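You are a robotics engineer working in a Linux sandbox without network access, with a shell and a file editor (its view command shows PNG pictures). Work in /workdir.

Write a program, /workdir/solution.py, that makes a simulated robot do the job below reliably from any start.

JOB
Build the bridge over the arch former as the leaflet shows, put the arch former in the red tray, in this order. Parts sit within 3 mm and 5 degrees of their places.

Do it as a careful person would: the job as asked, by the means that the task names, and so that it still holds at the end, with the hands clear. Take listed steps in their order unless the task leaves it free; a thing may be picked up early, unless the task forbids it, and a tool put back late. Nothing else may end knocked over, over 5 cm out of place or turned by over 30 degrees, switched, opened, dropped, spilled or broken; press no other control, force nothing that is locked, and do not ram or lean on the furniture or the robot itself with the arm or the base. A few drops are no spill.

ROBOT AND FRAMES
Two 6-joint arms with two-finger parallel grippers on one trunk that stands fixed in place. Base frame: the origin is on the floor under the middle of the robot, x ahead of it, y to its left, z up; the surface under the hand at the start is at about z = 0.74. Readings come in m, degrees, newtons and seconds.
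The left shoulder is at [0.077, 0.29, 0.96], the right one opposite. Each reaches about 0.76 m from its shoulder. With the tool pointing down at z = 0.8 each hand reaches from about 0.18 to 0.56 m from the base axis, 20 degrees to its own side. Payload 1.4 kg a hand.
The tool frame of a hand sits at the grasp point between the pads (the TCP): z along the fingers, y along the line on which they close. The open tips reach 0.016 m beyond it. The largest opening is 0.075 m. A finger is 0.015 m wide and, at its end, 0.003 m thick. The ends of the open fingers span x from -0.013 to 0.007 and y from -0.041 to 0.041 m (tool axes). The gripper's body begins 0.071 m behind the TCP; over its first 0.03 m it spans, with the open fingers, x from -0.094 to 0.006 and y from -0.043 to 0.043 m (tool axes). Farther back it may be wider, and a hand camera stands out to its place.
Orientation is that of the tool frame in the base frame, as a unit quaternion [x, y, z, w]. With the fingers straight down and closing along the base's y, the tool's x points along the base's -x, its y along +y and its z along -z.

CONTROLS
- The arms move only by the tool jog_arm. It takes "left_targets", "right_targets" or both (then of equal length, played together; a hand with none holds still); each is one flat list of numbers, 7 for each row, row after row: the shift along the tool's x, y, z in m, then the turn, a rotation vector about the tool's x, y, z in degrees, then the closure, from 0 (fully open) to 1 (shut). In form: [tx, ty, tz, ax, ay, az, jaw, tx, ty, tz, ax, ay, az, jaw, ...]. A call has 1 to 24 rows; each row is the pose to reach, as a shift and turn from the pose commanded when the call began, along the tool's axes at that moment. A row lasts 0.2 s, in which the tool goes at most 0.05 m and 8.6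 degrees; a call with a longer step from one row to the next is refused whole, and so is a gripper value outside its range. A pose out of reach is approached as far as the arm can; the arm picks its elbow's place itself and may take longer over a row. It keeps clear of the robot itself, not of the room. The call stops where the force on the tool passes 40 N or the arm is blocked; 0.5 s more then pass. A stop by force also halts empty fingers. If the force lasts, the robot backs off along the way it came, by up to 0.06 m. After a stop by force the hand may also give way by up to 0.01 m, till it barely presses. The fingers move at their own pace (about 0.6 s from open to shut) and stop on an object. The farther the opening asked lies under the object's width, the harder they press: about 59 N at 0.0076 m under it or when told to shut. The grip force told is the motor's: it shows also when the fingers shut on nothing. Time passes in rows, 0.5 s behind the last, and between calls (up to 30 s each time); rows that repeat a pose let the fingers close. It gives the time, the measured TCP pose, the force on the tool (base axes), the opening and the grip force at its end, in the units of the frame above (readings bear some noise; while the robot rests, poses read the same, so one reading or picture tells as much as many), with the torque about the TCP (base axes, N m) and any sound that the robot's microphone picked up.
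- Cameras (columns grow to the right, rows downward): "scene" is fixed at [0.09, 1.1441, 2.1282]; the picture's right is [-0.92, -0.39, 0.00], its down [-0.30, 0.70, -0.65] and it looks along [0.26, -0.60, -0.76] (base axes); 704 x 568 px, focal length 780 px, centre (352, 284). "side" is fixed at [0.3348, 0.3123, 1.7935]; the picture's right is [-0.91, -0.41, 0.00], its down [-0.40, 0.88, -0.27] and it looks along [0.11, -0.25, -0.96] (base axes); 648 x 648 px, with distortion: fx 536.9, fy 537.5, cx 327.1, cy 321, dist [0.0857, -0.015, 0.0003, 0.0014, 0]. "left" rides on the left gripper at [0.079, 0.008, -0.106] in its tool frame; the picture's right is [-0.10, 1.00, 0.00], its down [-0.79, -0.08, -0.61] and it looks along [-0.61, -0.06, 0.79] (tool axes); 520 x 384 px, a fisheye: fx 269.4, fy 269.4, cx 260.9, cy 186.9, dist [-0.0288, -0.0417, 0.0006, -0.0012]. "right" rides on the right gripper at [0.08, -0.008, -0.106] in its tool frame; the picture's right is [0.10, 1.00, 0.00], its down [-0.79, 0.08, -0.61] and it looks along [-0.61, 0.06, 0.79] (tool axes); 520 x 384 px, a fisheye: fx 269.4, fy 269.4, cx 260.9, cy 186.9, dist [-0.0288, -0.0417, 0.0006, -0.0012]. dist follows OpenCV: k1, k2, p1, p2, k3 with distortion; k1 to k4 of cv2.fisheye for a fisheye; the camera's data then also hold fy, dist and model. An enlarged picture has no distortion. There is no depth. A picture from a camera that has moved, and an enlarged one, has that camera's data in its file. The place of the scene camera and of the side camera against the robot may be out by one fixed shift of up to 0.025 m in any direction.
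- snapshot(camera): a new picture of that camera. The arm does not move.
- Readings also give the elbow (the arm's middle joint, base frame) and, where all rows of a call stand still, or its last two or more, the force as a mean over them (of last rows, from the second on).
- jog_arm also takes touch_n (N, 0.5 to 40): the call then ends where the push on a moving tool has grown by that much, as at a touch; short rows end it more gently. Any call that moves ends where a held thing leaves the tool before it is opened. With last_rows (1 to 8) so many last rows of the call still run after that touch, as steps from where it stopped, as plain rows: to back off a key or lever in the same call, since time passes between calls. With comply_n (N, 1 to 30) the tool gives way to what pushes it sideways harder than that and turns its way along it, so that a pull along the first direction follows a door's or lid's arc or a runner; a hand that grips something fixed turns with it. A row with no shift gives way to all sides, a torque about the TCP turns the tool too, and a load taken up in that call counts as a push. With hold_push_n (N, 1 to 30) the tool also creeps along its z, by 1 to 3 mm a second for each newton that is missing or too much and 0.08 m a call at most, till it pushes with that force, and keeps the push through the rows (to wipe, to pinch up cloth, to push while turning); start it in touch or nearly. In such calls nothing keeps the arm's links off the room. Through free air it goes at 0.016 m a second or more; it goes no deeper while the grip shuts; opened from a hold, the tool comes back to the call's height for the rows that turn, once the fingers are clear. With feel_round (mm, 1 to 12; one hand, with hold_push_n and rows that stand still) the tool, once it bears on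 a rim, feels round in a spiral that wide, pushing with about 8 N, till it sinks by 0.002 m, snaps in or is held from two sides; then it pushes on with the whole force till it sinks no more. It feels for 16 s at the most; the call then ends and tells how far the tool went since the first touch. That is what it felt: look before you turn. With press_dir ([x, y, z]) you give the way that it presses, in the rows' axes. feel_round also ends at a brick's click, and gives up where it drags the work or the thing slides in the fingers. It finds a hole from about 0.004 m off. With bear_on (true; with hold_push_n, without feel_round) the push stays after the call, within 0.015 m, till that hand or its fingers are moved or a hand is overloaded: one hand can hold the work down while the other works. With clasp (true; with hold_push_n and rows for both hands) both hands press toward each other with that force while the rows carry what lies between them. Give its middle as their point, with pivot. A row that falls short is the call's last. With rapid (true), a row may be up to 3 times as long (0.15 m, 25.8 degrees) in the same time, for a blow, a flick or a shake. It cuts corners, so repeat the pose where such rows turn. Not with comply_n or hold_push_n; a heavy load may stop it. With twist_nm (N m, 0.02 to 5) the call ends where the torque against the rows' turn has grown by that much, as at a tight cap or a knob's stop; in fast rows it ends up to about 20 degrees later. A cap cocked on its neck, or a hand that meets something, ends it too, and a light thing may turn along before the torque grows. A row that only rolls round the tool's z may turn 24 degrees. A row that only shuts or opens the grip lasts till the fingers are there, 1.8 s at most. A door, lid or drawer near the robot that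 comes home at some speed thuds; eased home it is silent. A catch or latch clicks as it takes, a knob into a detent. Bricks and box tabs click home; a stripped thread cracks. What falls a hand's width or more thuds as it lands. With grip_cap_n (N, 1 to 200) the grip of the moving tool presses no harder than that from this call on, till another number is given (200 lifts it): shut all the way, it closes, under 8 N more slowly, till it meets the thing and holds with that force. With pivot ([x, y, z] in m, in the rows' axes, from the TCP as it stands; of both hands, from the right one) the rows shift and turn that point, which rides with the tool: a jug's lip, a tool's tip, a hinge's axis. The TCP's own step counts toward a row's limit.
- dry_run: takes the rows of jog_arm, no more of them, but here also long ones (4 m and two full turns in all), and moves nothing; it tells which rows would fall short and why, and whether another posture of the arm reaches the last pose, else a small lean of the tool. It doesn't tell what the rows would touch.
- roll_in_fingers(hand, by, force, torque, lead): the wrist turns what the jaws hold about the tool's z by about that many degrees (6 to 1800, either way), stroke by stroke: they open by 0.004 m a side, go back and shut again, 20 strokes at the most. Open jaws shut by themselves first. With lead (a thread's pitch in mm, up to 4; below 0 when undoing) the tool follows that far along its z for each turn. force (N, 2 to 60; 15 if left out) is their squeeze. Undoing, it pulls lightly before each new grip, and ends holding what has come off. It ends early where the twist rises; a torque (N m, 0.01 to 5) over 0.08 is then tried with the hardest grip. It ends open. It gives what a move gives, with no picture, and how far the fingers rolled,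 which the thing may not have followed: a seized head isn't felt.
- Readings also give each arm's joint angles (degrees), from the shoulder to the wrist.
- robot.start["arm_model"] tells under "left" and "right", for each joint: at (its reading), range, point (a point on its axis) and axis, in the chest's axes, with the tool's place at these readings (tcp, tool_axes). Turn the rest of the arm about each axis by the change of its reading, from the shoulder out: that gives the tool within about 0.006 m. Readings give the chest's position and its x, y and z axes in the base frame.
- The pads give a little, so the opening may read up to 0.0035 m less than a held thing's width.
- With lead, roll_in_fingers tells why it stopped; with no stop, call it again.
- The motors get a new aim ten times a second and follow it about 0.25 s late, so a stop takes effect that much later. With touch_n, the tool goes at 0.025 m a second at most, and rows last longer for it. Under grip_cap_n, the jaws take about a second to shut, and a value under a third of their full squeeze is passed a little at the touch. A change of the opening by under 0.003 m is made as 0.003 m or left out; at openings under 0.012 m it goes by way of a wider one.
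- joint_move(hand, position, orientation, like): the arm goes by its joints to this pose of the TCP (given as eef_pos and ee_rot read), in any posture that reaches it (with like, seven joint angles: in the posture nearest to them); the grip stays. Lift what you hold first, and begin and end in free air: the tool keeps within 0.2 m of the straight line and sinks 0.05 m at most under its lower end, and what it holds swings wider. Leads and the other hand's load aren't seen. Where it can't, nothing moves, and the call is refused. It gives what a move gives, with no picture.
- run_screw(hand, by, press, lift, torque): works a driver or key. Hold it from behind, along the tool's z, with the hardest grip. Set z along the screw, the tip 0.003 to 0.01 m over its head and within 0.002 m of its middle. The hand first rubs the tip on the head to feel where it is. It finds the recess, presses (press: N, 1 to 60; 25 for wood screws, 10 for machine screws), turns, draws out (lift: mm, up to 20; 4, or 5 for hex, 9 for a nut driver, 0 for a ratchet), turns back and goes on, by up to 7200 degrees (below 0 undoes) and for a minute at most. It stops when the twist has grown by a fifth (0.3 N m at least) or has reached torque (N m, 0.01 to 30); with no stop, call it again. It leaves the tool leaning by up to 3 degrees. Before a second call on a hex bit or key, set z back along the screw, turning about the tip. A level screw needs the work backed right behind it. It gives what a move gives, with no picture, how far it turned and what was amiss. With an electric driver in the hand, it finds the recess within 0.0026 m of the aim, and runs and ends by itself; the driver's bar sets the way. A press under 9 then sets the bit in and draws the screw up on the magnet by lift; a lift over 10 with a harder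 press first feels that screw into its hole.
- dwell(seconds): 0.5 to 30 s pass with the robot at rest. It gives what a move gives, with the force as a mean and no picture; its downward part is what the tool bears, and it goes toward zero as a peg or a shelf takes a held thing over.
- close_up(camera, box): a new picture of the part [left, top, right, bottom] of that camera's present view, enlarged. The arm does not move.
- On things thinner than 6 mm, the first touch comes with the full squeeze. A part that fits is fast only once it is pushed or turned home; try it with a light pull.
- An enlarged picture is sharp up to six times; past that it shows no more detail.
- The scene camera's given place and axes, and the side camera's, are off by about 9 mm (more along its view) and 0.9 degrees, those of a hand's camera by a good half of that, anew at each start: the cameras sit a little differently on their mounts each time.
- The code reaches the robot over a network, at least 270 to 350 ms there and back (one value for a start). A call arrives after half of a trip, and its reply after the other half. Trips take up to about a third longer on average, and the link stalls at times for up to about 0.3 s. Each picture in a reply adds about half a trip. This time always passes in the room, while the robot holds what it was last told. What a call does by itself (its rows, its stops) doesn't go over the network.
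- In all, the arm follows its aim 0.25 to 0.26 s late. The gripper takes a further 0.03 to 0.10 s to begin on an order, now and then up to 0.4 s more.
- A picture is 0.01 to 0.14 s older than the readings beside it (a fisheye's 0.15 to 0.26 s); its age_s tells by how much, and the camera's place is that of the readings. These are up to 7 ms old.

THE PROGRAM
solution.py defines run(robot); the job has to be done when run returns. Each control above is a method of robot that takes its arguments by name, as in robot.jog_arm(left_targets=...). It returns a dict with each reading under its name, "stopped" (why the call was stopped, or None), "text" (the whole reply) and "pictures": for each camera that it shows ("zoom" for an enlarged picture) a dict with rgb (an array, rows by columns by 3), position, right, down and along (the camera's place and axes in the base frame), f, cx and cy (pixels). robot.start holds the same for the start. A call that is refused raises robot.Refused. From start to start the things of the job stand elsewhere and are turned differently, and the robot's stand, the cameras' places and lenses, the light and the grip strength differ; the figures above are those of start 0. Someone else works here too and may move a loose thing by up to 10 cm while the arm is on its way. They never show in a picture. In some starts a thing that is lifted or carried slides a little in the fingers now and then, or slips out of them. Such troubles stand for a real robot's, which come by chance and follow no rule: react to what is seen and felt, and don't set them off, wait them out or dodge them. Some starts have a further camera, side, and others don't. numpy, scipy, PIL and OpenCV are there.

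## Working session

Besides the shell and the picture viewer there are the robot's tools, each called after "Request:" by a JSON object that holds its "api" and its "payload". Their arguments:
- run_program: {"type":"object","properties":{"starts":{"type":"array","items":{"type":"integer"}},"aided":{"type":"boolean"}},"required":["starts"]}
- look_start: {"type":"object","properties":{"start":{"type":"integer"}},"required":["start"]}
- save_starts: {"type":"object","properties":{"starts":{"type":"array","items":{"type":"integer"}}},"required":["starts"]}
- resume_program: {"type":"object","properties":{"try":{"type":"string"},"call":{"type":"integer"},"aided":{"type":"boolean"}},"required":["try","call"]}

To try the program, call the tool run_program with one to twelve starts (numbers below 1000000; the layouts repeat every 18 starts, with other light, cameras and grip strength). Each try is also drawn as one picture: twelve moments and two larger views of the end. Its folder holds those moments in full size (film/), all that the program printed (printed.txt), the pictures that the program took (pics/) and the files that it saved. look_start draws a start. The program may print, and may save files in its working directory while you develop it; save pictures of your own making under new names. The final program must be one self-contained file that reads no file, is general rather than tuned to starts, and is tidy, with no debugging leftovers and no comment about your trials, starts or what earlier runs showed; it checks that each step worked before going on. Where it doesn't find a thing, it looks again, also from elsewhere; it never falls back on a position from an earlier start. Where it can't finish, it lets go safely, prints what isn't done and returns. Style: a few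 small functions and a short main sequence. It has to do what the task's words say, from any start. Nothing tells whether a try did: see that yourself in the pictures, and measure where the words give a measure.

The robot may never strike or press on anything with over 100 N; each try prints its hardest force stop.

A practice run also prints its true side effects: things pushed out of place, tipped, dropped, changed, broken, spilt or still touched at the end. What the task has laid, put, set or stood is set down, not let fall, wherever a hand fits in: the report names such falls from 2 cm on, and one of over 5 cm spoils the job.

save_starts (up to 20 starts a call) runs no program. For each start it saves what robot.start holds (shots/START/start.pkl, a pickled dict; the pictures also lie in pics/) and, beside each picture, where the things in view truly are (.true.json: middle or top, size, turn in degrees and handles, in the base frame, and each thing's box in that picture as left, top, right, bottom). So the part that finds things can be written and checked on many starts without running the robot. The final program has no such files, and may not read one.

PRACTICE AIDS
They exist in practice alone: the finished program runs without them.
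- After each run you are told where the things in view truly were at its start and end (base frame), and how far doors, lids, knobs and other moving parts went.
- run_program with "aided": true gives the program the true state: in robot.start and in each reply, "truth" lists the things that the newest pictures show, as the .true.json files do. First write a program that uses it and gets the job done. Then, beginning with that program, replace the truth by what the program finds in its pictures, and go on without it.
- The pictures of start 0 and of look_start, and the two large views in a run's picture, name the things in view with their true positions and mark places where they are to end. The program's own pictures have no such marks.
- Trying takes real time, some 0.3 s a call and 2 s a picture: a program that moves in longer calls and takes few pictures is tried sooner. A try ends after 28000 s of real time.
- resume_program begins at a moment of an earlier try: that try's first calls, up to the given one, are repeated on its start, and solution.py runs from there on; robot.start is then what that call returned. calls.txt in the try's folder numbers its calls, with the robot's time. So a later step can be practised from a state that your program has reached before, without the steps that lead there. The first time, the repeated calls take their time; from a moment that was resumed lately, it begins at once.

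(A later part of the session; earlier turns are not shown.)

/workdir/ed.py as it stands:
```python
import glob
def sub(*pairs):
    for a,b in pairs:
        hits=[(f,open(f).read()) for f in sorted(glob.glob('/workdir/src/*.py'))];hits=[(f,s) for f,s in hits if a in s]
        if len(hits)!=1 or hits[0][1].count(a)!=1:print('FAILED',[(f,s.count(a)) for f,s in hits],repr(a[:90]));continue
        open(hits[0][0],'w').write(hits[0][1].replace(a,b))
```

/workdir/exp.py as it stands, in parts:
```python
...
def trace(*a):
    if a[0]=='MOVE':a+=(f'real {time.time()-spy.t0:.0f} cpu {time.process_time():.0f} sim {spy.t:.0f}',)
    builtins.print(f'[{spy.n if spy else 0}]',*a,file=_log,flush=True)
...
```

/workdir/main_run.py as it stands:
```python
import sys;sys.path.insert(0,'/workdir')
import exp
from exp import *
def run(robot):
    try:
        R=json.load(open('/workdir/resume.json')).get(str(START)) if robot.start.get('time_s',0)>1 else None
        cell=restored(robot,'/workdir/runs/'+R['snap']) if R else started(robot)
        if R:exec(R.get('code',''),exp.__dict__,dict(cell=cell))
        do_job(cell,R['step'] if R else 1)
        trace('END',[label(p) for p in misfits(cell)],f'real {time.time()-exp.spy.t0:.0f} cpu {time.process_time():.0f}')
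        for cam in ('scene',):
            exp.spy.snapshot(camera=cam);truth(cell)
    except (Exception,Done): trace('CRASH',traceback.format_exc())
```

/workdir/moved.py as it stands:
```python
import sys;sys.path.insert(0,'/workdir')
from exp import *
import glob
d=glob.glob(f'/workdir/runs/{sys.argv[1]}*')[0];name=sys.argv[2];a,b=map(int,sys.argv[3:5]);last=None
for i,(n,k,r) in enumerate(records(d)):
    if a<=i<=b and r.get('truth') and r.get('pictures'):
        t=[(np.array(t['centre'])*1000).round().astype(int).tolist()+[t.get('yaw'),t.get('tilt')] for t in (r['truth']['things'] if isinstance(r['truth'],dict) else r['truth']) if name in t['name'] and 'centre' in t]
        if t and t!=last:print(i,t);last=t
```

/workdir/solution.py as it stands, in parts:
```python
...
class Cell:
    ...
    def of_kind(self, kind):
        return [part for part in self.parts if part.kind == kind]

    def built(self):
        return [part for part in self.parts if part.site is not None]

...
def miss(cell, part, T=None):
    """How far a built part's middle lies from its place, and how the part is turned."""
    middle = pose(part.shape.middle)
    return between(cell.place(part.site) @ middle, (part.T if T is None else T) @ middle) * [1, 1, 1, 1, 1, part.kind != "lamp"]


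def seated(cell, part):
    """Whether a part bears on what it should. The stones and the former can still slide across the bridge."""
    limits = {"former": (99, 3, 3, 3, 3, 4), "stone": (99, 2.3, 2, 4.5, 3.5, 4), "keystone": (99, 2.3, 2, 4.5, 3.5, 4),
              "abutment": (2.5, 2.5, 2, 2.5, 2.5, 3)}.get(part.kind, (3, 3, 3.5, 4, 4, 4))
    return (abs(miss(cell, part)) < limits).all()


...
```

View /tmp/s.png

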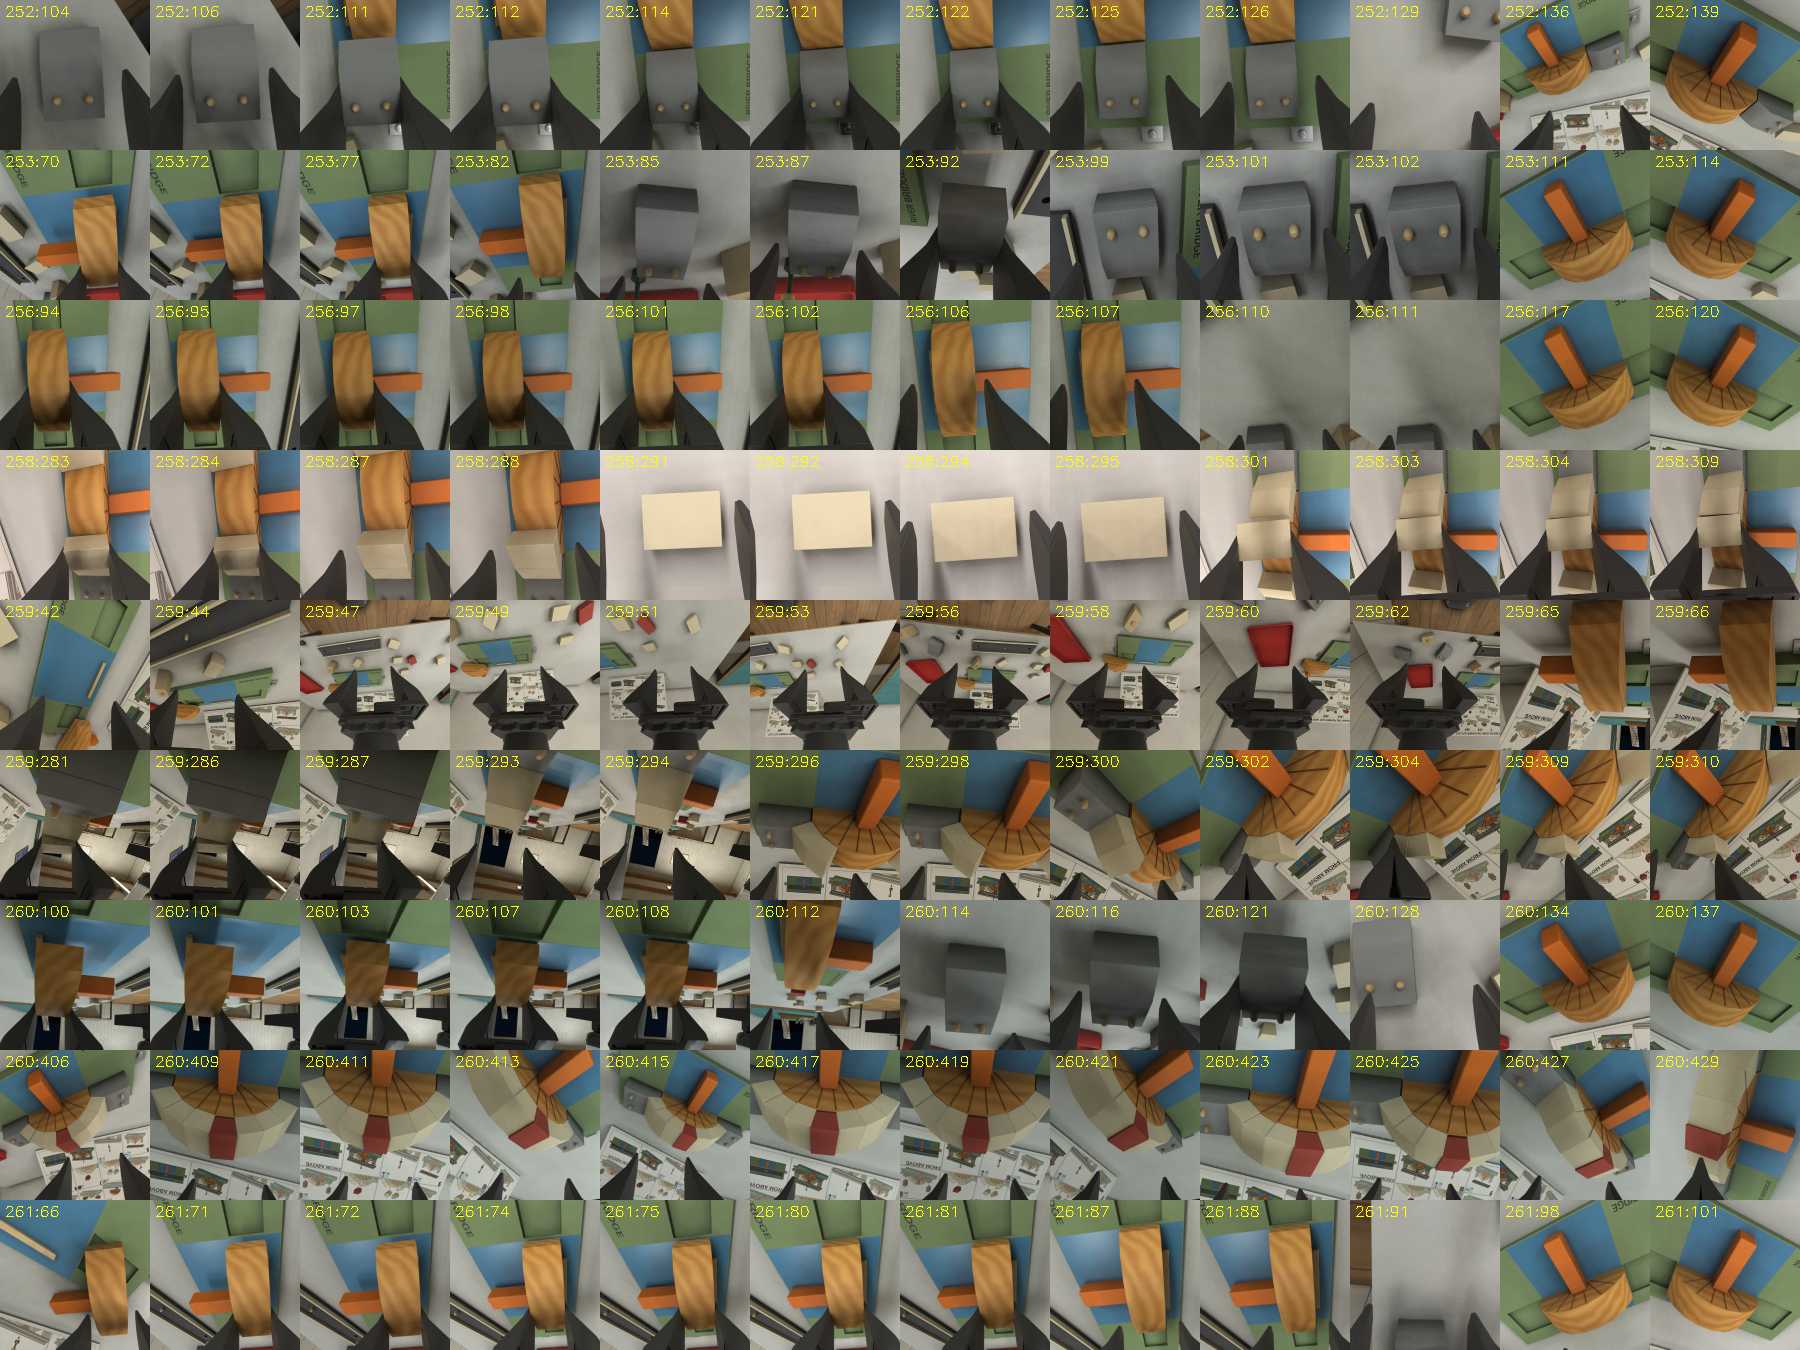

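```bash
cd /workdir && cat > /tmp/e.py <<'EOF'
from ed import sub
sub(
('''def misfits(cell):
    return [part for part in cell.built()
            if not seated(cell, part) or "stone" in part.kind and not -1.3 < miss(cell, part)[0] < 1.9]
''','''def propped(cell):
    return any(part.kind == "former" for part in cell.built())


def misfits(cell):
    """The built parts that want setting right. Without the former each push makes the arch sag, so more is let pass."""
    low, high = (-1.3, 1.9) if propped(cell) else (-2.3, 2.3)
    return [part for part in cell.built() if not seated(cell, part) or "stone" in part.kind and not low < miss(cell, part)[0] < high]
'''),
('''    if bears or cell.of_kind("former")[0] not in cell.built() or seated(cell, part) and distance < 2.8:''',
 '''    if bears or not propped(cell) or seated(cell, part) and distance < 2.8:'''),
('''            trace("TROUBLE", trouble)
            last = trouble
''','''            trace("TROUBLE", trouble)
            print(f"Setback: {trouble}.")
            last = trouble
'''),
)
EOF
PYTHONPATH=.:$PYTHONPATH python3 /tmp/e.py
export OMP_NUM_THREADS=1 OPENBLAS_NUM_THREADS=1; timeout 500 python3 mock.py 12 2 2>&1 | tail -3; cp main_run.py solution.py
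```

```text
Not in place: keystone, stone, stone, stone.
calls 866 pics 337 rows 6039 cpu 118.083966081 True
rss 148
```

Request:
{"api": "run_program", "payload": {"starts": [262,263,264,265,266,267,268,269,275,277], "aided": true}}

```text
start 262: the program ran to its end; ended at 2086 s after 904 calls; force stops 0; side effects: none; picture: runs/040_start262/film.png
truly, at the start (base frame, m): abutment block middle [0.307, -0.256, 0.764], turned -8.0 degrees; abutment block middle [0.296, -0.382, 0.764], turned 113.0 degrees; arch stone middle [0.481, 0.377, 0.753], turned -151.0 degrees; arch stone middle [0.442, 0.224, 0.753], turned -96.0 degrees; arch stone middle [0.395, 0.307, 0.753], turned -134.0 degrees; arch stone middle [0.55, 0.328, 0.753], turned 134.0 degrees; arch stone middle [0.294, 0.216, 0.753], turned -8.0 degrees; arch stone middle [0.313, 0.439, 0.753], turned 175.0 degrees; keystone middle [0.449, 0.499, 0.753], turned 101.0 degrees; bridge pier middle [0.64, -0.172, 0.772], turned -14.0 degrees; bridge pier middle [0.404, -0.193, 0.772], turned 135.0 degrees; road deck middle [0.365, 0.016, 0.749], turned -108.0 degrees; model lamp post middle [0.373, -0.439, 0.77], turned 52.0 degrees; arch former middle [0.596, 0.11, 0.783], turned -74.0 degrees; red tray top [0.54, -0.335, 0.744], turned -90.0 degrees; red tray middle [0.54, -0.335, 0.752], turned -90.0 degrees
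truly, at the end (base frame, m): abutment block middle [0.53, -0.1, 0.774], turned -90.0 degrees; abutment block middle [0.53, 0.1, 0.774], turned 90.0 degrees; arch stone middle [0.529, 0.051, 0.813], turned 90.0 degrees; arch stone middle [0.53, -0.071, 0.795], turned 90.0 degrees; arch stone middle [0.526, -0.027, 0.825], turned 90.0 degrees; arch stone middle [0.525, 0.027, 0.825], turned 90.0 degrees; arch stone middle [0.529, -0.051, 0.813], turned 90.0 degrees; arch stone middle [0.53, 0.071, 0.795], turned -90.0 degrees; keystone middle [0.524, 0.0, 0.83], turned -90.0 degrees; bridge pier middle [0.53, -0.117, 0.822], turned 90.0 degrees; bridge pier middle [0.53, 0.118, 0.822], turned 90.0 degrees; road deck middle [0.53, 0.0, 0.854], turned -90.0 degrees; model lamp post middle [0.53, 0.0, 0.884], turned 34.0 degrees; arch former middle [0.424, -0.001, 0.786], turned -90.0 degrees; red tray top [0.54, -0.335, 0.744], turned -90.0 degrees; red tray middle [0.54, -0.335, 0.752], turned -90.0 degrees
Setback: the left arm did not get there: out of reach.
Setback: no grasp takes the deck there.
Setback: no grasp takes the deck there.
Setback: no grasp takes the deck there.
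Setback: no grasp takes the deck there.
Setback: no grasp takes the deck there.
Setback: no grasp takes the deck there.
Setback: the bridge does not show where it stood.
Setback: the bridge does not show where it stood.
Setback: the bridge does not show where it stood.
Setback: the bridge does not show where it stood.
Setback: the bridge does not show where it stood.
Setback: the bridge does not show where it stood.
Setback: the bridge does not show where it stood.
Setback: the bridge does not show where it stood.
Not done: checking the bridge, putting the former in the tray. The trouble: the bridge does not show where it stood.

start 263: the program ran to its end; ended at 1734 s after 751 calls; force stops 0; side effects: none; picture: runs/040_start263/film.png
truly, at the start (base frame, m): abutment block middle [0.373, -0.353, 0.764], turned 7.0 degrees; abutment block middle [0.447, -0.255, 0.764], turned 81.0 degrees; arch stone middle [0.492, 0.264, 0.753], turned 73.0 degrees; arch stone middle [0.454, 0.091, 0.753], turned 166.0 degrees; arch stone middle [0.686, 0.212, 0.753], turned 18.0 degrees; arch stone middle [0.396, 0.342, 0.753], turned 172.0 degrees; arch stone middle [0.551, 0.394, 0.753], turned 90.0 degrees; arch stone middle [0.532, 0.198, 0.753], turned -46.0 degrees; keystone middle [0.44, -0.095, 0.753], turned -37.0 degrees; bridge pier middle [0.321, -0.155, 0.772], turned -175.0 degrees; bridge pier middle [0.348, -0.276, 0.772], turned -17.0 degrees; road deck middle [0.375, -0.05, 0.749], turned -90.0 degrees; model lamp post middle [0.346, -0.453, 0.77], turned -32.0 degrees; arch former middle [0.589, 0.024, 0.786], turned -15.0 degrees; red tray top [0.59, -0.385, 0.744], turned -90.0 degrees; red tray middle [0.59, -0.385,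 0.752], turned -90.0 degrees
truly, at the end (base frame, m): abutment block middle [0.58, 0.05, 0.774], turned 90.0 degrees; abutment block middle [0.58, -0.15, 0.774], turned -90.0 degrees; arch stone middle [0.58, 0.021, 0.795], turned -90.0 degrees; arch stone middle [0.58, -0.12, 0.795], turned 90.0 degrees; arch stone middle [0.581, -0.023, 0.825], turned -90.0 degrees; arch stone middle [0.581, 0.001, 0.814], turned 90.0 degrees; arch stone middle [0.579, -0.076, 0.825], turned 90.0 degrees; arch stone middle [0.581, -0.101, 0.813], turned -90.0 degrees; keystone middle [0.58, -0.05, 0.83], turned 90.0 degrees; bridge pier middle [0.58, 0.067, 0.822], turned -90.0 degrees; bridge pier middle [0.58, -0.168, 0.822], turned -90.0 degrees; road deck middle [0.58, -0.05, 0.854], turned -90.0 degrees; model lamp post middle [0.58, -0.05, 0.884], turned -17.0 degrees; arch former middle [0.578, -0.395, 0.774], turned -60.0 degrees; red tray top [0.59, -0.385, 0.744], turned -90.0 degrees; red tray middle [0.59, -0.385, 0.752], turned -90.0 degrees
Setback: the stone is not where it was seen.
Setback: the right arm did not get there: stopped in row 9 (right hand): the held thing left the tool; the commanded pose is now the measured one.
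Setback: the stone does not show in the fingers.
Setback: the left arm did not get there: stopped in row 20 (left hand): the held thing left the tool; the commanded pose is now the measured one.
The bridge stands and the former lies in the tray.

start 264: the program ran to its end; ended at 1224 s after 583 calls; force stops 0; side effects: none; picture: runs/040_start264/film.png
truly, at the start (base frame, m): abutment block middle [0.32, -0.486, 0.764], turned 118.0 degrees; abutment block middle [0.314, -0.297, 0.764], turned 72.0 degrees; arch stone middle [0.401, 0.238, 0.753], turned -146.0 degrees; arch stone middle [0.62, 0.328, 0.753], turned 163.0 degrees; arch stone middle [0.371, 0.127, 0.753], turned 154.0 degrees; arch stone middle [0.378, -0.027, 0.753], turned -30.0 degrees; arch stone middle [0.408, 0.317, 0.753], turned -130.0 degrees; arch stone middle [0.574, 0.226, 0.753], turned 136.0 degrees; keystone middle [0.295, 0.363, 0.753], turned 37.0 degrees; bridge pier middle [0.408, -0.139, 0.772], turned 63.0 degrees; bridge pier middle [0.282, -0.188, 0.772], turned -32.0 degrees; road deck middle [0.298, 0.013, 0.749], turned -89.0 degrees; model lamp post middle [0.404, -0.193, 0.77], turned 110.0 degrees; arch former middle [0.567, -0.109, 0.786], turned -164.0 degrees; red tray top [0.502, -0.374, 0.744], turned 120.0 degrees; red tray middle [0.502, -0.374, 0.752], turned 120.0 degrees
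truly, at the end (base frame, m): abutment block middle [0.53, 0.1, 0.774], turned 90.0 degrees; abutment block middle [0.53, -0.1, 0.774], turned -90.0 degrees; arch stone middle [0.53, 0.051, 0.814], turned -90.0 degrees; arch stone middle [0.529, 0.027, 0.825], turned 90.0 degrees; arch stone middle [0.53, -0.051, 0.813], turned 90.0 degrees; arch stone middle [0.53, -0.071, 0.795], turned -90.0 degrees; arch stone middle [0.529, 0.071, 0.795], turned -90.0 degrees; arch stone middle [0.529, -0.027, 0.825], turned 90.0 degrees; keystone middle [0.529, 0.0, 0.829], turned 90.0 degrees; bridge pier middle [0.53, 0.118, 0.822], turned 90.0 degrees; bridge pier middle [0.529, -0.118, 0.822], turned -90.0 degrees; road deck middle [0.529, 0.0, 0.854], turned 90.0 degrees; model lamp post middle [0.53, 0.0, 0.884], turned 157.0 degrees; arch former middle [0.493, -0.362, 0.774], turned -150.0 degrees; red tray top [0.502, -0.374, 0.744], turned 120.0 degrees; red tray middle [0.502, -0.374, 0.752], turned 120.0 degrees
Setback: the deck is not where it was seen.
The bridge stands and the former lies in the tray.

start 265: the program ran to its end; ended at 1546 s after 682 calls; force stops 0; side effects: none; picture: runs/040_start265/film.png
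truly, at the start (base frame, m): abutment block middle [0.359, -0.332, 0.764], turned 64.0 degrees; abutment block middle [0.483, -0.525, 0.764], turned 16.0 degrees; arch stone middle [0.607, 0.283, 0.753], turned 128.0 degrees; arch stone middle [0.361, 0.217, 0.753], turned 73.0 degrees; arch stone middle [0.622, 0.172, 0.753], turned 87.0 degrees; arch stone middle [0.667, 0.113, 0.753], turned -31.0 degrees; arch stone middle [0.396, 0.108, 0.753], turned 128.0 degrees; arch stone middle [0.515, 0.275, 0.753], turned 172.0 degrees; keystone middle [0.379, 0.3, 0.753], turned 129.0 degrees; bridge pier middle [0.447, -0.349, 0.772], turned -170.0 degrees; bridge pier middle [0.585, -0.242, 0.772], turned 103.0 degrees; road deck middle [0.347, -0.082, 0.749], turned -90.0 degrees; model lamp post middle [0.475, -0.286, 0.77], turned -130.0 degrees; arch former middle [0.418, -0.138, 0.785], turned -112.0 degrees; red tray top [0.59, -0.385, 0.744], turned -90.0 degrees; red tray middle [0.59, -0.385, 0.752], turned -90.0 degrees
truly, at the end (base frame, m): abutment block middle [0.58, 0.05, 0.774], turned 90.0 degrees; abutment block middle [0.58, -0.15, 0.774], turned -90.0 degrees; arch stone middle [0.58, -0.076, 0.825], turned 90.0 degrees; arch stone middle [0.579, 0.021, 0.795], turned 90.0 degrees; arch stone middle [0.581, -0.023, 0.826], turned 90.0 degrees; arch stone middle [0.58, 0.001, 0.814], turned -90.0 degrees; arch stone middle [0.579, -0.12, 0.794], turned -90.0 degrees; arch stone middle [0.579, -0.1, 0.813], turned 90.0 degrees; keystone middle [0.58, -0.05, 0.83], turned 90.0 degrees; bridge pier middle [0.58, -0.167, 0.822], turned -90.0 degrees; bridge pier middle [0.579, 0.068, 0.822], turned 90.0 degrees; road deck middle [0.579,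 -0.049, 0.854], turned -90.0 degrees; model lamp post middle [0.58, -0.049, 0.884], turned 169.0 degrees; arch former middle [0.578, -0.378, 0.774], turned -120.0 degrees; red tray top [0.59, -0.385, 0.744], turned -90.0 degrees; red tray middle [0.59, -0.385, 0.752], turned -90.0 degrees
Setback: the former is not where it was seen.
Setback: the former is not where it was seen.
The bridge stands and the former lies in the tray.

start 266: the program ran to its end; ended at 1411 s after 625 calls; force stops 0; side effects: none; picture: runs/040_start266/film.png
truly, at the start (base frame, m): abutment block middle [0.431, -0.379, 0.764], turned -124.0 degrees; abutment block middle [0.362, -0.516, 0.764], turned -103.0 degrees; arch stone middle [0.534, 0.256, 0.753], turned -106.0 degrees; arch stone middle [0.443, 0.279, 0.753], turned 6.0 degrees; arch stone middle [0.479, 0.147, 0.753], turned -147.0 degrees; arch stone middle [0.467, 0.399, 0.753], turned 161.0 degrees; arch stone middle [0.607, 0.139, 0.753], turned 17.0 degrees; arch stone middle [0.625, 0.22, 0.753], turned -64.0 degrees; keystone middle [0.329, 0.155, 0.753], turned -106.0 degrees; bridge pier middle [0.461, -0.252, 0.772], turned 154.0 degrees; bridge pier middle [0.366, -0.298, 0.772], turned 63.0 degrees; road deck middle [0.365, -0.099, 0.749], turned -94.0 degrees; model lamp post middle [0.532, -0.222, 0.77], turned 126.0 degrees; arch former middle [0.517, 0.025, 0.786], turned -178.0 degrees; red tray top [0.59, -0.385, 0.744], turned -90.0 degrees; red tray middle [0.59, -0.385, 0.752], turned -90.0 degrees
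truly, at the end (base frame, m): abutment block middle [0.58, 0.05, 0.774], turned 90.0 degrees; abutment block middle [0.58, -0.15, 0.774], turned -90.0 degrees; arch stone middle [0.581, 0.001, 0.814], turned 90.0 degrees; arch stone middle [0.58, -0.101, 0.813], turned -90.0 degrees; arch stone middle [0.581, -0.12, 0.795], turned 90.0 degrees; arch stone middle [0.58, 0.021, 0.795], turned -90.0 degrees; arch stone middle [0.58, -0.023, 0.825], turned -90.0 degrees; arch stone middle [0.579, -0.076, 0.825], turned 90.0 degrees; keystone middle [0.58, -0.05, 0.83], turned -90.0 degrees; bridge pier middle [0.58, 0.068, 0.822], turned 90.0 degrees; bridge pier middle [0.58, -0.167, 0.822], turned 90.0 degrees; road deck middle [0.579, -0.049, 0.854], turned -90.0 degrees; model lamp post middle [0.579, -0.05, 0.884], turned 65.0 degrees; arch former middle [0.579, -0.38, 0.774], turned -120.0 degrees; red tray top [0.59, -0.385, 0.744], turned -90.0 degrees; red tray middle [0.59, -0.385, 0.752], turned -90.0 degrees
The bridge stands and the former lies in the tray.

start 267: the program ran to its end; ended at 944 s after 425 calls; force stops 0; side effects: none; picture: runs/040_start267/film.png
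truly, at the start (base frame, m): abutment block middle [0.392, -0.176, 0.764], turned 125.0 degrees; abutment block middle [0.403, -0.367, 0.764], turned -129.0 degrees; arch stone middle [0.428, 0.367, 0.753], turned 20.0 degrees; arch stone middle [0.454, 0.159, 0.753], turned -74.0 degrees; arch stone middle [0.54, 0.509, 0.753], turned -61.0 degrees; arch stone middle [0.691, 0.355, 0.753], turned 139.0 degrees; arch stone middle [0.511, 0.304, 0.753], turned 18.0 degrees; arch stone middle [0.459, 0.476, 0.753], turned -126.0 degrees; keystone middle [0.363, 0.261, 0.753], turned -123.0 degrees; bridge pier middle [0.337, -0.281, 0.772], turned 61.0 degrees; bridge pier middle [0.466, -0.179, 0.772], turned -1.0 degrees; road deck middle [0.351, 0.05, 0.749], turned 102.0 degrees; model lamp post middle [0.321, -0.341, 0.77], turned -32.0 degrees; arch former middle [0.538, -0.021, 0.786], turned 129.0 degrees; red tray top [0.59, -0.285, 0.744], turned -90.0 degrees; red tray middle [0.59, -0.285, 0.752], turned -90.0 degrees
truly, at the end (base frame, m): abutment block middle [0.58, 0.15, 0.774], turned 90.0 degrees; abutment block middle [0.58, -0.05, 0.774], turned -90.0 degrees; arch stone middle [0.585, -0.029, 0.799], turned -88.0 degrees; arch stone middle [0.575, 0.079, 0.825], turned -91.0 degrees; arch stone middle [0.574, 0.103, 0.813], turned -91.0 degrees; arch stone middle [0.591, 0.018, 0.823], turned 95.0 degrees; arch stone middle [0.577, 0.126, 0.797], turned 89.0 degrees; arch stone middle [0.589, -0.01, 0.819], turned -86.0 degrees; keystone middle [0.423, 0.127, 0.753], turned -179.0 degrees; bridge pier middle [0.337, -0.281, 0.772], turned 61.0 degrees; bridge pier middle [0.466, -0.179, 0.772], turned -1.0 degrees; road deck middle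 [0.351, 0.05, 0.749], turned 102.0 degrees; model lamp post middle [0.321, -0.341, 0.77], turned -32.0 degrees; arch former middle [0.547, 0.051, 0.786], turned -90.0 degrees; red tray top [0.59, -0.285, 0.744], turned -90.0 degrees; red tray middle [0.59, -0.285, 0.752], turned -90.0 degrees
Setback: the bridge does not show where it stood.
Setback: the bridge does not show where it stood.
Setback: the bridge does not show where it stood.
Setback: the bridge does not show where it stood.
Setback: the bridge does not show where it stood.
Setback: the bridge does not show where it stood.
Setback: the bridge does not show where it stood.
Setback: the bridge does not show where it stood.
Not done: building the arch, setting piers, deck and lamp, drawing the former out, checking the bridge, putting the former in the tray. The trouble: the bridge does not show where it stood.

start 268: the program ran to its end; ended at 1302 s after 587 calls; force stops 0; side effects: none; picture: runs/040_start268/film.png
truly, at the start (base frame, m): abutment block middle [0.465, -0.092, 0.764], turned -161.0 degrees; abutment block middle [0.381, -0.176, 0.764], turned 47.0 degrees; arch stone middle [0.658, 0.11, 0.753], turned 126.0 degrees; arch stone middle [0.599, 0.249, 0.753], turned -69.0 degrees; arch stone middle [0.362, 0.294, 0.753], turned 36.0 degrees; arch stone middle [0.532, 0.319, 0.753], turned 140.0 degrees; arch stone middle [0.306, 0.373, 0.753], turned 103.0 degrees; arch stone middle [0.591, 0.405, 0.753], turned -39.0 degrees; keystone middle [0.427, 0.339, 0.753], turned -176.0 degrees; bridge pier middle [0.415, -0.27, 0.772], turned -32.0 degrees; bridge pier middle [0.29, -0.161, 0.772], turned -22.0 degrees; road deck middle [0.325, 0.086, 0.749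], turned -64.0 degrees; model lamp post middle [0.342, -0.295, 0.77], turned 145.0 degrees; arch former middle [0.513, 0.006, 0.786], turned -180.0 degrees; red tray top [0.54, -0.235, 0.744], turned -90.0 degrees; red tray middle [0.54, -0.235, 0.752], turned -90.0 degrees
truly, at the end (base frame, m): abutment block middle [0.53, 0.2, 0.774], turned 90.0 degrees; abutment block middle [0.53, 0.0, 0.774], turned -90.0 degrees; arch stone middle [0.53, 0.074, 0.825], turned -90.0 degrees; arch stone middle [0.529, 0.127, 0.826], turned 90.0 degrees; arch stone middle [0.53, 0.151, 0.814], turned -90.0 degrees; arch stone middle [0.53, 0.03, 0.795], turned -90.0 degrees; arch stone middle [0.53, 0.171, 0.795], turned -90.0 degrees; arch stone middle [0.53, 0.049, 0.813], turned -90.0 degrees; keystone middle [0.53, 0.1, 0.83], turned 90.0 degrees; bridge pier middle [0.53, -0.018, 0.822], turned -90.0 degrees; bridge pier middle [0.529, 0.218, 0.822], turned 90.0 degrees; road deck middle [0.529, 0.101, 0.854], turned 90.0 degrees; model lamp post middle [0.53, 0.101, 0.884], turned 152.0 degrees; arch former middle [0.525, -0.228, 0.774], turned -120.0 degrees; red tray top [0.54, -0.235, 0.744], turned -90.0 degrees; red tray middle [0.54, -0.235, 0.752], turned -90.0 degrees
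Setback: the stone is not where it was seen.
The bridge stands and the former lies in the tray.

start 269: the program ran to its end; ended at 1221 s after 563 calls; force stops 0; side effects: none; picture: runs/040_start269/film.png
truly, at the start (base frame, m): abutment block middle [0.394, -0.312, 0.764], turned -119.0 degrees; abutment block middle [0.318, -0.45, 0.764], turned -124.0 degrees; arch stone middle [0.602, 0.211, 0.753], turned 169.0 degrees; arch stone middle [0.493, 0.439, 0.753], turned 6.0 degrees; arch stone middle [0.38, 0.155, 0.753], turned 118.0 degrees; arch stone middle [0.314, 0.237, 0.753], turned -97.0 degrees; arch stone middle [0.371, 0.011, 0.753], turned -178.0 degrees; arch stone middle [0.445, 0.348, 0.753], turned -101.0 degrees; keystone middle [0.596, 0.304, 0.753], turned 114.0 degrees; bridge pier middle [0.393, -0.381, 0.772], turned -92.0 degrees; bridge pier middle [0.339, -0.184, 0.772], turned 157.0 degrees; road deck middle [0.309, 0.013, 0.749], turned -89.0 degrees; model lamp post middle [0.577, -0.178, 0.77], turned 51.0 degrees; arch former middle [0.502, 0.063, 0.786], turned -116.0 degrees; red tray top [0.54, -0.335, 0.744], turned -90.0 degrees; red tray middle [0.54, -0.335, 0.752], turned -90.0 degrees
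truly, at the end (base frame, m): abutment block middle [0.53, -0.1, 0.774], turned -90.0 degrees; abutment block middle [0.53, 0.1, 0.774], turned 90.0 degrees; arch stone middle [0.53, 0.027, 0.825], turned 90.0 degrees; arch stone middle [0.529, -0.026, 0.825], turned -89.0 degrees; arch stone middle [0.531, -0.051, 0.813], turned -90.0 degrees; arch stone middle [0.53, 0.071, 0.795], turned -90.0 degrees; arch stone middle [0.53, -0.07, 0.795], turned 90.0 degrees; arch stone middle [0.53, 0.051, 0.814], turned -90.0 degrees; keystone middle [0.528, 0.0, 0.83], turned 90.0 degrees; bridge pier middle [0.53, -0.117, 0.822], turned -89.0 degrees; bridge pier middle [0.529, 0.118, 0.822], turned -90.0 degrees; road deck middle [0.529, 0.001, 0.854], turned 90.0 degrees; model lamp post middle [0.529, 0.002, 0.884], turned 50.0 degrees; arch former middle [0.528, -0.344, 0.774], turned -61.0 degrees; red tray top [0.54, -0.335, 0.744], turned -90.0 degrees; red tray middle [0.54, -0.335, 0.752], turned -90.0 degrees
The bridge stands and the former lies in the tray.

start 275: the program ran to its end; ended at 1704 s after 755 calls; force stops 0; side effects: none; picture: runs/040_start275/film.png
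truly, at the start (base frame, m): abutment block middle [0.422, -0.468, 0.764], turned 63.0 degrees; abutment block middle [0.471, -0.243, 0.764], turned 75.0 degrees; arch stone middle [0.533, 0.367, 0.753], turned -164.0 degrees; arch stone middle [0.4, 0.419, 0.753], turned -8.0 degrees; arch stone middle [0.616, 0.326, 0.753], turned 81.0 degrees; arch stone middle [0.472, 0.179, 0.753], turned 16.0 degrees; arch stone middle [0.462, 0.016, 0.753], turned -3.0 degrees; arch stone middle [0.492, 0.253, 0.753], turned -128.0 degrees; keystone middle [0.632, 0.261, 0.753], turned 64.0 degrees; bridge pier middle [0.494, -0.165, 0.772], turned -155.0 degrees; bridge pier middle [0.452, -0.382, 0.772], turned -173.0 degrees; road deck middle [0.394, -0.009, 0.749], turned -86.0 degrees; model lamp post middle [0.456, -0.089, 0.77], turned 35.0 degrees; arch former middle [0.675, -0.164, 0.784], turned -168.0 degrees; red tray top [0.64, -0.335, 0.744], turned -90.0 degrees
truly, at the end (base frame, m): abutment block middle [0.63, -0.1, 0.774], turned -90.0 degrees; abutment block middle [0.63, 0.1, 0.774], turned 90.0 degrees; arch stone middle [0.629, -0.027, 0.825], turned 90.0 degrees; arch stone middle [0.628, -0.051, 0.813], turned 91.0 degrees; arch stone middle [0.63, 0.026, 0.825], turned 90.0 degrees; arch stone middle [0.628, 0.051, 0.813], turned -90.0 degrees; arch stone middle [0.631, -0.071, 0.795], turned -89.0 degrees; arch stone middle [0.629, 0.07, 0.795], turned -90.0 degrees; keystone middle [0.63, 0.0, 0.83], turned 90.0 degrees; bridge pier middle [0.63, 0.118, 0.822], turned -90.0 degrees; bridge pier middle [0.63, -0.117, 0.822], turned -89.0 degrees; road deck middle [0.63, 0.0, 0.854], turned -90.0 degrees; model lamp post middle [0.631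, 0.0, 0.884], turned 27.0 degrees; arch former middle [0.627, -0.328, 0.774], turned -120.0 degrees; red tray top [0.64, -0.335, 0.744], turned -90.0 degrees
Setback: the abutment is not where it was seen.
Not in place: keystone.

start 277: the program ran to its end; ended at 1455 s after 688 calls; force stops 0; side effects: none; picture: runs/040_start277/film.png
truly, at the start (base frame, m): abutment block middle [0.419, -0.24, 0.764], turned -28.0 degrees; abutment block middle [0.442, -0.428, 0.764], turned -101.0 degrees; arch stone middle [0.472, 0.078, 0.753], turned -134.0 degrees; arch stone middle [0.56, 0.332, 0.753], turned 8.0 degrees; arch stone middle [0.476, 0.281, 0.753], turned -178.0 degrees; arch stone middle [0.398, 0.254, 0.753], turned -20.0 degrees; arch stone middle [0.395, 0.506, 0.753], turned 45.0 degrees; arch stone middle [0.501, 0.5, 0.753], turned -61.0 degrees; keystone middle [0.486, 0.354, 0.753], turned 121.0 degrees; bridge pier middle [0.476, -0.057, 0.772], turned 58.0 degrees; bridge pier middle [0.366, -0.32, 0.772], turned -164.0 degrees; road deck middle [0.396, 0.059, 0.749], turned -88.0 degrees; model lamp post middle [0.357, -0.132, 0.77], turned 30.0 degrees; arch former middle [0.689, -0.116, 0.784], turned 88.0 degrees; red tray top [0.599, -0.341, 0.744], turned 10.0 degrees; red tray middle [0.599, -0.341, 0.752], turned 10.0 degrees
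truly, at the end (base frame, m): abutment block middle [0.63, -0.05, 0.774], turned -90.0 degrees; abutment block middle [0.63, 0.15, 0.774], turned 90.0 degrees; arch stone middle [0.631, -0.022, 0.795], turned 90.0 degrees; arch stone middle [0.63, 0.076, 0.825], turned -90.0 degrees; arch stone middle [0.63, 0.12, 0.794], turned -90.0 degrees; arch stone middle [0.629, -0.001, 0.813], turned 90.0 degrees; arch stone middle [0.63, 0.023, 0.825], turned -90.0 degrees; arch stone middle [0.628, 0.1, 0.813], turned 90.0 degrees; keystone middle [0.629, 0.05, 0.83], turned 90.0 degrees; bridge pier middle [0.629, 0.167, 0.822], turned 90.0 degrees; bridge pier middle [0.63, -0.067, 0.822], turned -90.0 degrees; road deck middle [0.629, 0.049, 0.854], turned -90.0 degrees; model lamp post middle [0.629, 0.049, 0.884], turned 107.0 degrees; arch former middle [0.586, -0.346, 0.774], turned -79.0 degrees; red tray top [0.599, -0.341, 0.744], turned 10.0 degrees; red tray middle [0.599, -0.341, 0.752], turned 10.0 degrees
Setback: the fingers met something on their way to the former.
The bridge stands and the former lies in the tray.
```

```bash
cd /workdir && cat f.sh lg.sh; grep -E 'MOVE|TROUBLE|STEP|PUSH|REPICK|LOST' runs/040_start267/log.txt | cut -c1-150 | head -40; python3 moved.py 040_start267 'arch former' 0 430 | tail
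```

```text
#!/bin/bash
# f.sh RUN from to [regex]
cd /workdir; ./lg.sh $1 | awk -v a=$2 -v b=$3 '{n=substr($1,2,length($1)-2)+0} n>=a&&n<=b' | grep -v -e LAG -e found -e runner -e settle | sed -E 's/ y-?9[01] t[0-9]+\)/)/g; s/ real .*//' | grep -E "${4:-.}" | cut -c1-${W:-135}
#!/bin/bash
# lg.sh RUN [pattern]: log without chatter
awk '/MOVE/{p=1} p' /workdir/runs/$1*/log.txt | grep -v -e restless -e '\^\^' -e '~~' | grep -E "${2:-.}" | sed -E 's/ +/ /g'
[64] STEP 1
[64] MOVE left former w40 twist 0 from [507.16 -38.26] to [331.08 413.66 740.  ] last=False tilt 0 lean d24 real 207 cpu 25 sim 130
[76] MOVE left former w40 twist 0 from [331.08 413.66] to [575.08  49.66 756.  ] last=True tilt 0 lean u42 real 265 cpu 27 sim 178
[104] MOVE left abutment w44 twist 0 from [ 386.16 -176.74] to [575.05 149.16 751.15] last=True tilt 3 lean d24 real 365 cpu 31 sim 233
[109] MOVE left abutment w44 twist 0 from [ 390.49 -181.6 ] to [575.05 149.16 751.15] last=True tilt 3 lean d24 real 382 cpu 34 sim 247
[133] MOVE right abutment w44 twist 0 from [ 392.7  -371.25] to [575.05 -49.84 751.15] last=True tilt 3 lean u30 real 463 cpu 39 sim 300
[157] MOVE left stone w44 twist 0 from [421.57 365.76] to [ 363.08 -170.34  740.  ] last=False tilt 0 lean u18 real 555 cpu 45 sim 358
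[172] MOVE right stone w44 twist 0 from [ 363.08 -170.34] to [575.08  -9.56 786.43] last=True tilt 0 lean u42 real 604 cpu 47 sim 398
[193] MOVE left stone w44 twist 0 from [505.03 307.32] to [575.08 108.88 786.43] last=True tilt 0 lean u36 real 670 cpu 52 sim 447
[218] MOVE left stone w44 twist 0 from [454.1  474.07] to [423.08  89.66 740.  ] last=False tilt 0 lean d0 real 750 cpu 56 sim 502
[232] MOVE right stone w44 twist 0 from [423.08  89.66] to [575.08   6.63 802.62] last=True tilt 0 lean d60 real 792 cpu 59 sim 536
[255] MOVE left stone w44 twist 0 from [531.08 513.26] to [575.08  92.68 802.62] last=True tilt 0 lean u36 real 863 cpu 64 sim 585
[283] MOVE left stone w44 twist 0 from [683.38 347.01] to [574.86  27.04 816.08] last=True tilt 8 lean d37 real 940 cpu 68 sim 641
[286] MOVE left stone w44 twist 0 from [684.83 358.06] to [574.86  27.04 816.08] last=True tilt 8 lean d37 real 950 cpu 69 sim 651
[313] MOVE left stone w31 twist 0 from [447.08 158.01] to [575.08  74.75 820.63] last=True tilt 0 lean d25 real 1028 cpu 72 sim 699
[333] MOVE left keystone w44 twist 0 from [357.22 260.57] to [574.74  49.66 820.42] last=True tilt 10 lean d26 real 1096 cpu 76 sim 744
[356] TROUBLE the bridge does not show where it stood
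[368] TROUBLE the bridge does not show where it stood
[376] TROUBLE the bridge does not show where it stood
[385] TROUBLE the bridge does not show where it stood
[393] TROUBLE the bridge does not show where it stood
[401] TROUBLE the bridge does not show where it stood
[410] TROUBLE the bridge does not show where it stood
[418] TROUBLE the bridge does not show where it stood
0 [[538, -21, 786, 129.0, 0]]
73 [[369, 421, 804, 105.0, 1]]
78 [[369, 422, 770, 105.0, 0]]
88 [[548, 56, 818, -89.0, 2]]
90 [[544, 52, 792, -90.0, 1]]
96 [[546, 49, 788, -90.0, 1]]
103 [[546, 48, 786, -90.0, 0]]
153 [[546, 51, 786, -90.0, 0]]
352 [[547, 51, 786, -90.0, 0]]
```

```bash
cd /workdir && grep -E 'MOVE|TROUBLE|STEP|PUSH|REPICK|LOST' runs/040_start262/log.txt | sed 's/ real.*//' | cut -c1-150 | tail -32
```

```text
[309] MOVE left stone w44 twist 0 from [547.35 354.45] to [529.94  46.52 813.02] last=True tilt 0 lean d36
[332] MOVE left keystone w44 twist 0 from [444.17 524.47] to [529.72  23.9  819.66] last=True tilt 8 lean d25
[372] STEP 2
[372] MOVE left pier w44 twist 0 from [ 406.39 -173.03] to [529.94 141.3  789.4 ] last=True tilt 0 lean d30
[397] MOVE right pier w44 twist 0 from [ 637.2  -153.15] to [529.94 -93.5  789.4 ] last=True tilt 0 lean d30
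[418] MOVE left deck w50 twist 0 from [366.53  38.1 ] to [529.94  23.9  844.8 ] last=True tilt 0 lean u18
[424] TROUBLE no grasp takes the deck there
[473] MOVE left deck w50 twist 0 from [365.92  38.81] to [529.94  23.9  844.8 ] last=True tilt 0 lean u18
[477] TROUBLE no grasp takes the deck there
[535] MOVE left deck w50 twist 0 from [365.65  38.68] to [529.94  23.9  844.8 ] last=True tilt 0 lean u18
[537] MOVE left deck w50 twist 0 from [366.55  37.78] to [529.93  23.9  845.57] last=True tilt 2 lean d2
[539] MOVE left deck w50 twist 0 from [365.55  40.11] to [529.94  23.9  844.8 ] last=True tilt 0 lean u18
[543] TROUBLE no grasp takes the deck there
[584] MOVE left deck w50 twist 0 from [365.71  38.44] to [529.94  23.9  844.8 ] last=True tilt 0 lean u18
[588] TROUBLE no grasp takes the deck there
[630] MOVE left deck w50 twist 0 from [362.91  35.48] to [529.94  23.9  844.8 ] last=True tilt 0 lean u18
[634] TROUBLE no grasp takes the deck there
[684] MOVE left deck w50 twist 0 from [365.78  38.47] to [529.94  23.9  844.8 ] last=True tilt 0 lean u18
[688] TROUBLE no grasp takes the deck there
[729] MOVE left deck w50 twist 0 from [365.76  38.96] to [529.94  23.9  844.8 ] last=True tilt 0 lean u18
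[748] MOVE right lamp w14 twist 0 from [ 374.61 -417.02] to [529.94  23.9  853.5 ] last=True tilt 0 lean d30
[806] STEP 3
[812] MOVE left former w22 twist 0 from [528.03  23.96] to [461.94  23.9  756.  ] last=True tilt 0 lean d30 [-81.73   0.    23.86]
[848] STEP 4
[850] TROUBLE the bridge does not show where it stood
[857] TROUBLE the bridge does not show where it stood
[864] TROUBLE the bridge does not show where it stood
[870] TROUBLE the bridge does not show where it stood
[877] TROUBLE the bridge does not show where it stood
[883] TROUBLE the bridge does not show where it stood
[890] TROUBLE the bridge does not show where it stood
[897] TROUBLE the bridge does not show where it stood
```

```bash
cd /workdir && W=170 ./f.sh 040_start267 313 370 | tail -52
```

```text
[313] #123 built stone 0.88 116 [ 0.52 0.5 -0.2 0.12 0.02 0.2 ]
[313] SITS ston7 [ 0.54 0.48 -0.21 0.12 0.02 0.2 ] 0.88 116
[313] #124 built stone 0.00 2 [ 0.18 0.39 -0.31 -0.09 0.07 0.08]
[313] TRUTH f0(-2,1.0,-0.3) a1(0,0.5,0.2) a2(0,-0.5,0.2) s3(0,0.9,-0.2) s4(1,0.1,0.8) s5(0,0.8,-0.3) s6(-1,0.2,0.7) s7(0,0.7,-0.6)
[313] MOVE left stone w31 twist 0 from [447.08 158.01] to [575.08 74.75 820.63] last=True tilt 0 lean d25
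[315] #125 lying stone 0.89 228 [ 2.69 3.23 -0.87 0.1 0.28 0.52]
[317] #126 lying stone 0.85 274 [ 0.11 -0.68 0.15 0.09 -0.06 -0.06]
[323] #127 bridge plate 0.60 904 [ 0.33 3.16 -1.2 0.2 0.47 0.09]
[323] #128 held stone 0.76 116 [-0.21 -0.37 0.17 0.16 -0.29 0.13]
[323] goal [0. 2.47 7.61 0. 0. 0. ] 8.393945899861706
[325] #129 bridge plate 0.60 921 [ 0.38 1.25 -0.41 -0.35 0.17 -0.11]
[325] #130 held stone 0.83 94 [ 0.03 -0.01 0.08 0.05 -0.17 0.18]
[325] hover miss [ 0.61 -0.34 -0.18 0.27 -0.17 0.66]
[329] lag [-0.05 0.42 0.22 0.25 0.16 0.06]
[330] #131 bridge plate 0.60 912 [ 0.38 0.93 -0.15 -0.29 0.19 -0.06]
[330] #132 held stone 0.84 94 [ 0.23 -0.14 -0.11 -0.17 -0.02 0.28]
[330] end miss [ 0.36 0.28 0.14 -0. 0.17 0.36] 1.2
[333] #133 bridge plate 0.60 880 [ 0.16 0.65 -0.63 0.05 0.2 0.05]
[333] #134 built stone 0.85 106 [ 0.45 -0.71 0.01 0.13 -0.16 0.13]
[333] SITS ston8 [ 0.4 -0.74 0.03 0.13 -0.16 0.13] 0.85 106
[333] #135 built stone 0.89 85 [ 0.74 -0.37 -0.52 -0.27 -0.24 0.36]
[333] SITS ston6 [ 0.09 -0.32 -0.56 -0.27 -0.24 0.36] 0.89 85
[333] TRUTH f0(-2,1.0,-0.3) a1(0,0.5,0.2) a2(0,-0.5,0.2) s3(0,0.9,-0.2) s4(1,0.1,0.8) s5(0,0.8,-0.3) s6(-1,0.2,0.7) s7(0,0.7,-0.6) s8(0,-0.7,0.4)
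[333] MOVE left keystone w44 twist 0 from [357.22 260.57] to [574.74 49.66 820.42] last=True tilt 10 lean d26
[336] #136 lying keystone 0.96 264 [ 0.31 -0.18 0.05 0.18 0.19 -0.17]
[339] #137 lying keystone 0.91 306 [ 0.44 -1.02 -0.06 0.25 -0.19 -0. ]
[345] #138 bridge plate 0.70 524 [-0.35 -2.12 0.55 -0.07 -0.25 0.15]
[345] #139 held keystone 0.86 152 [-0.17 0.33 0.14 0.28 0.09 0.16]
[345] goal [ -0.33 0. 3.82 0. -10. 0. ] 4.281030796935302
[347] #140 bridge plate 0.65 459 [ 0.39 2.52 -2.51 0.27 -0.23 0.39]
[347] #141 held keystone 0.87 128 [ 0.03 0.1 -0.01 0.08 0.01 0.12]
[347] hover miss [-2.2 -9.13 14.62 -2.05 -0.08 -0.4 ]
[351] lag [ 4.29 -7.73 10.93 -3.23 -1.27 -0.35]
[353] #142 bridge plate 0.66 454 [-1.04 -0.14 -2.3 0.3 -0.05 0.01]
[353] #143 held keystone 0.78 120 [ -1.12 -5.6 3.85 -15.36 1.01 -3.29]
[353] end miss [ 4.65 -13.47 16.73 -18.77 -0.26 -3.11] 21.5
[356] #144 bridge plate 0.40 867 [ 1.33 4.15 6.97 -1.34 -2.32 0.66]
[356] TROUBLE the bridge does not show where it stood
[366] #145 bridge plate 0.41 1096 [ 0.78 1.75 2.11 -0.25 0.2 -0.04]
[366] #146 built former 0.57 169 [ 0.92 1.31 -0.15 -0.3 -0.24 -0.52]
[366] SITS form0 [-0.55 -0.16 -0.15 -0.3 -0.24 -0.88] 0.57 169
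[366] #147 built abutment 0.66 156 [ 0.13 0.03 0.06 0.03 -0.03 -0.01]
[366] SITS abut1 [ 0.12 0.02 0.06 0.03 -0.03 -0.01] 0.66 156
[366] #148 built stone 0.90 68 [-4.14 0.85 -1.04 -0.06 -0.76 -0.75]
[366] SITS ston8 [-3.84 0.87 -1.05 -0.06 -0.75 -0.75] 0.9 68
[366] #149 built stone 0.82 85 [-4.94 1.21 -1.26 -0.59 -0.61 -0.46]
[366] SITS ston6 [-4.89 1.32 -1.35 -0.59 -0.61 -0.46] 0.82 85
[366] #150 built stone 0.82 77 [-1.85 5.77 0.25 0.47 0.21 -2.55]
[366] SITS ston4 [-0.55 5.7 0.36 0.48 0.22 -2.55] 0.82 77
[366] TRUTH f0(-1,1.0,-0.3) a1(0,0.5,0.2) a2(0,-0.5,0.2) s3(5,-9.1,4.8 y-88 t54) s4(-3,6.1,2.8 y89 t54) s5(9,-9.2,5.7 y-86 t36) s6(-6,2.2,-0.3) s7(11,-5.3,-2.6 y95 t18) s
[368] #151 bridge plate 0.29 859 [ 0.12 0.02 2.32 -0.54 0.29 0.5 ]
[368] TROUBLE the bridge does not show where it stood
```

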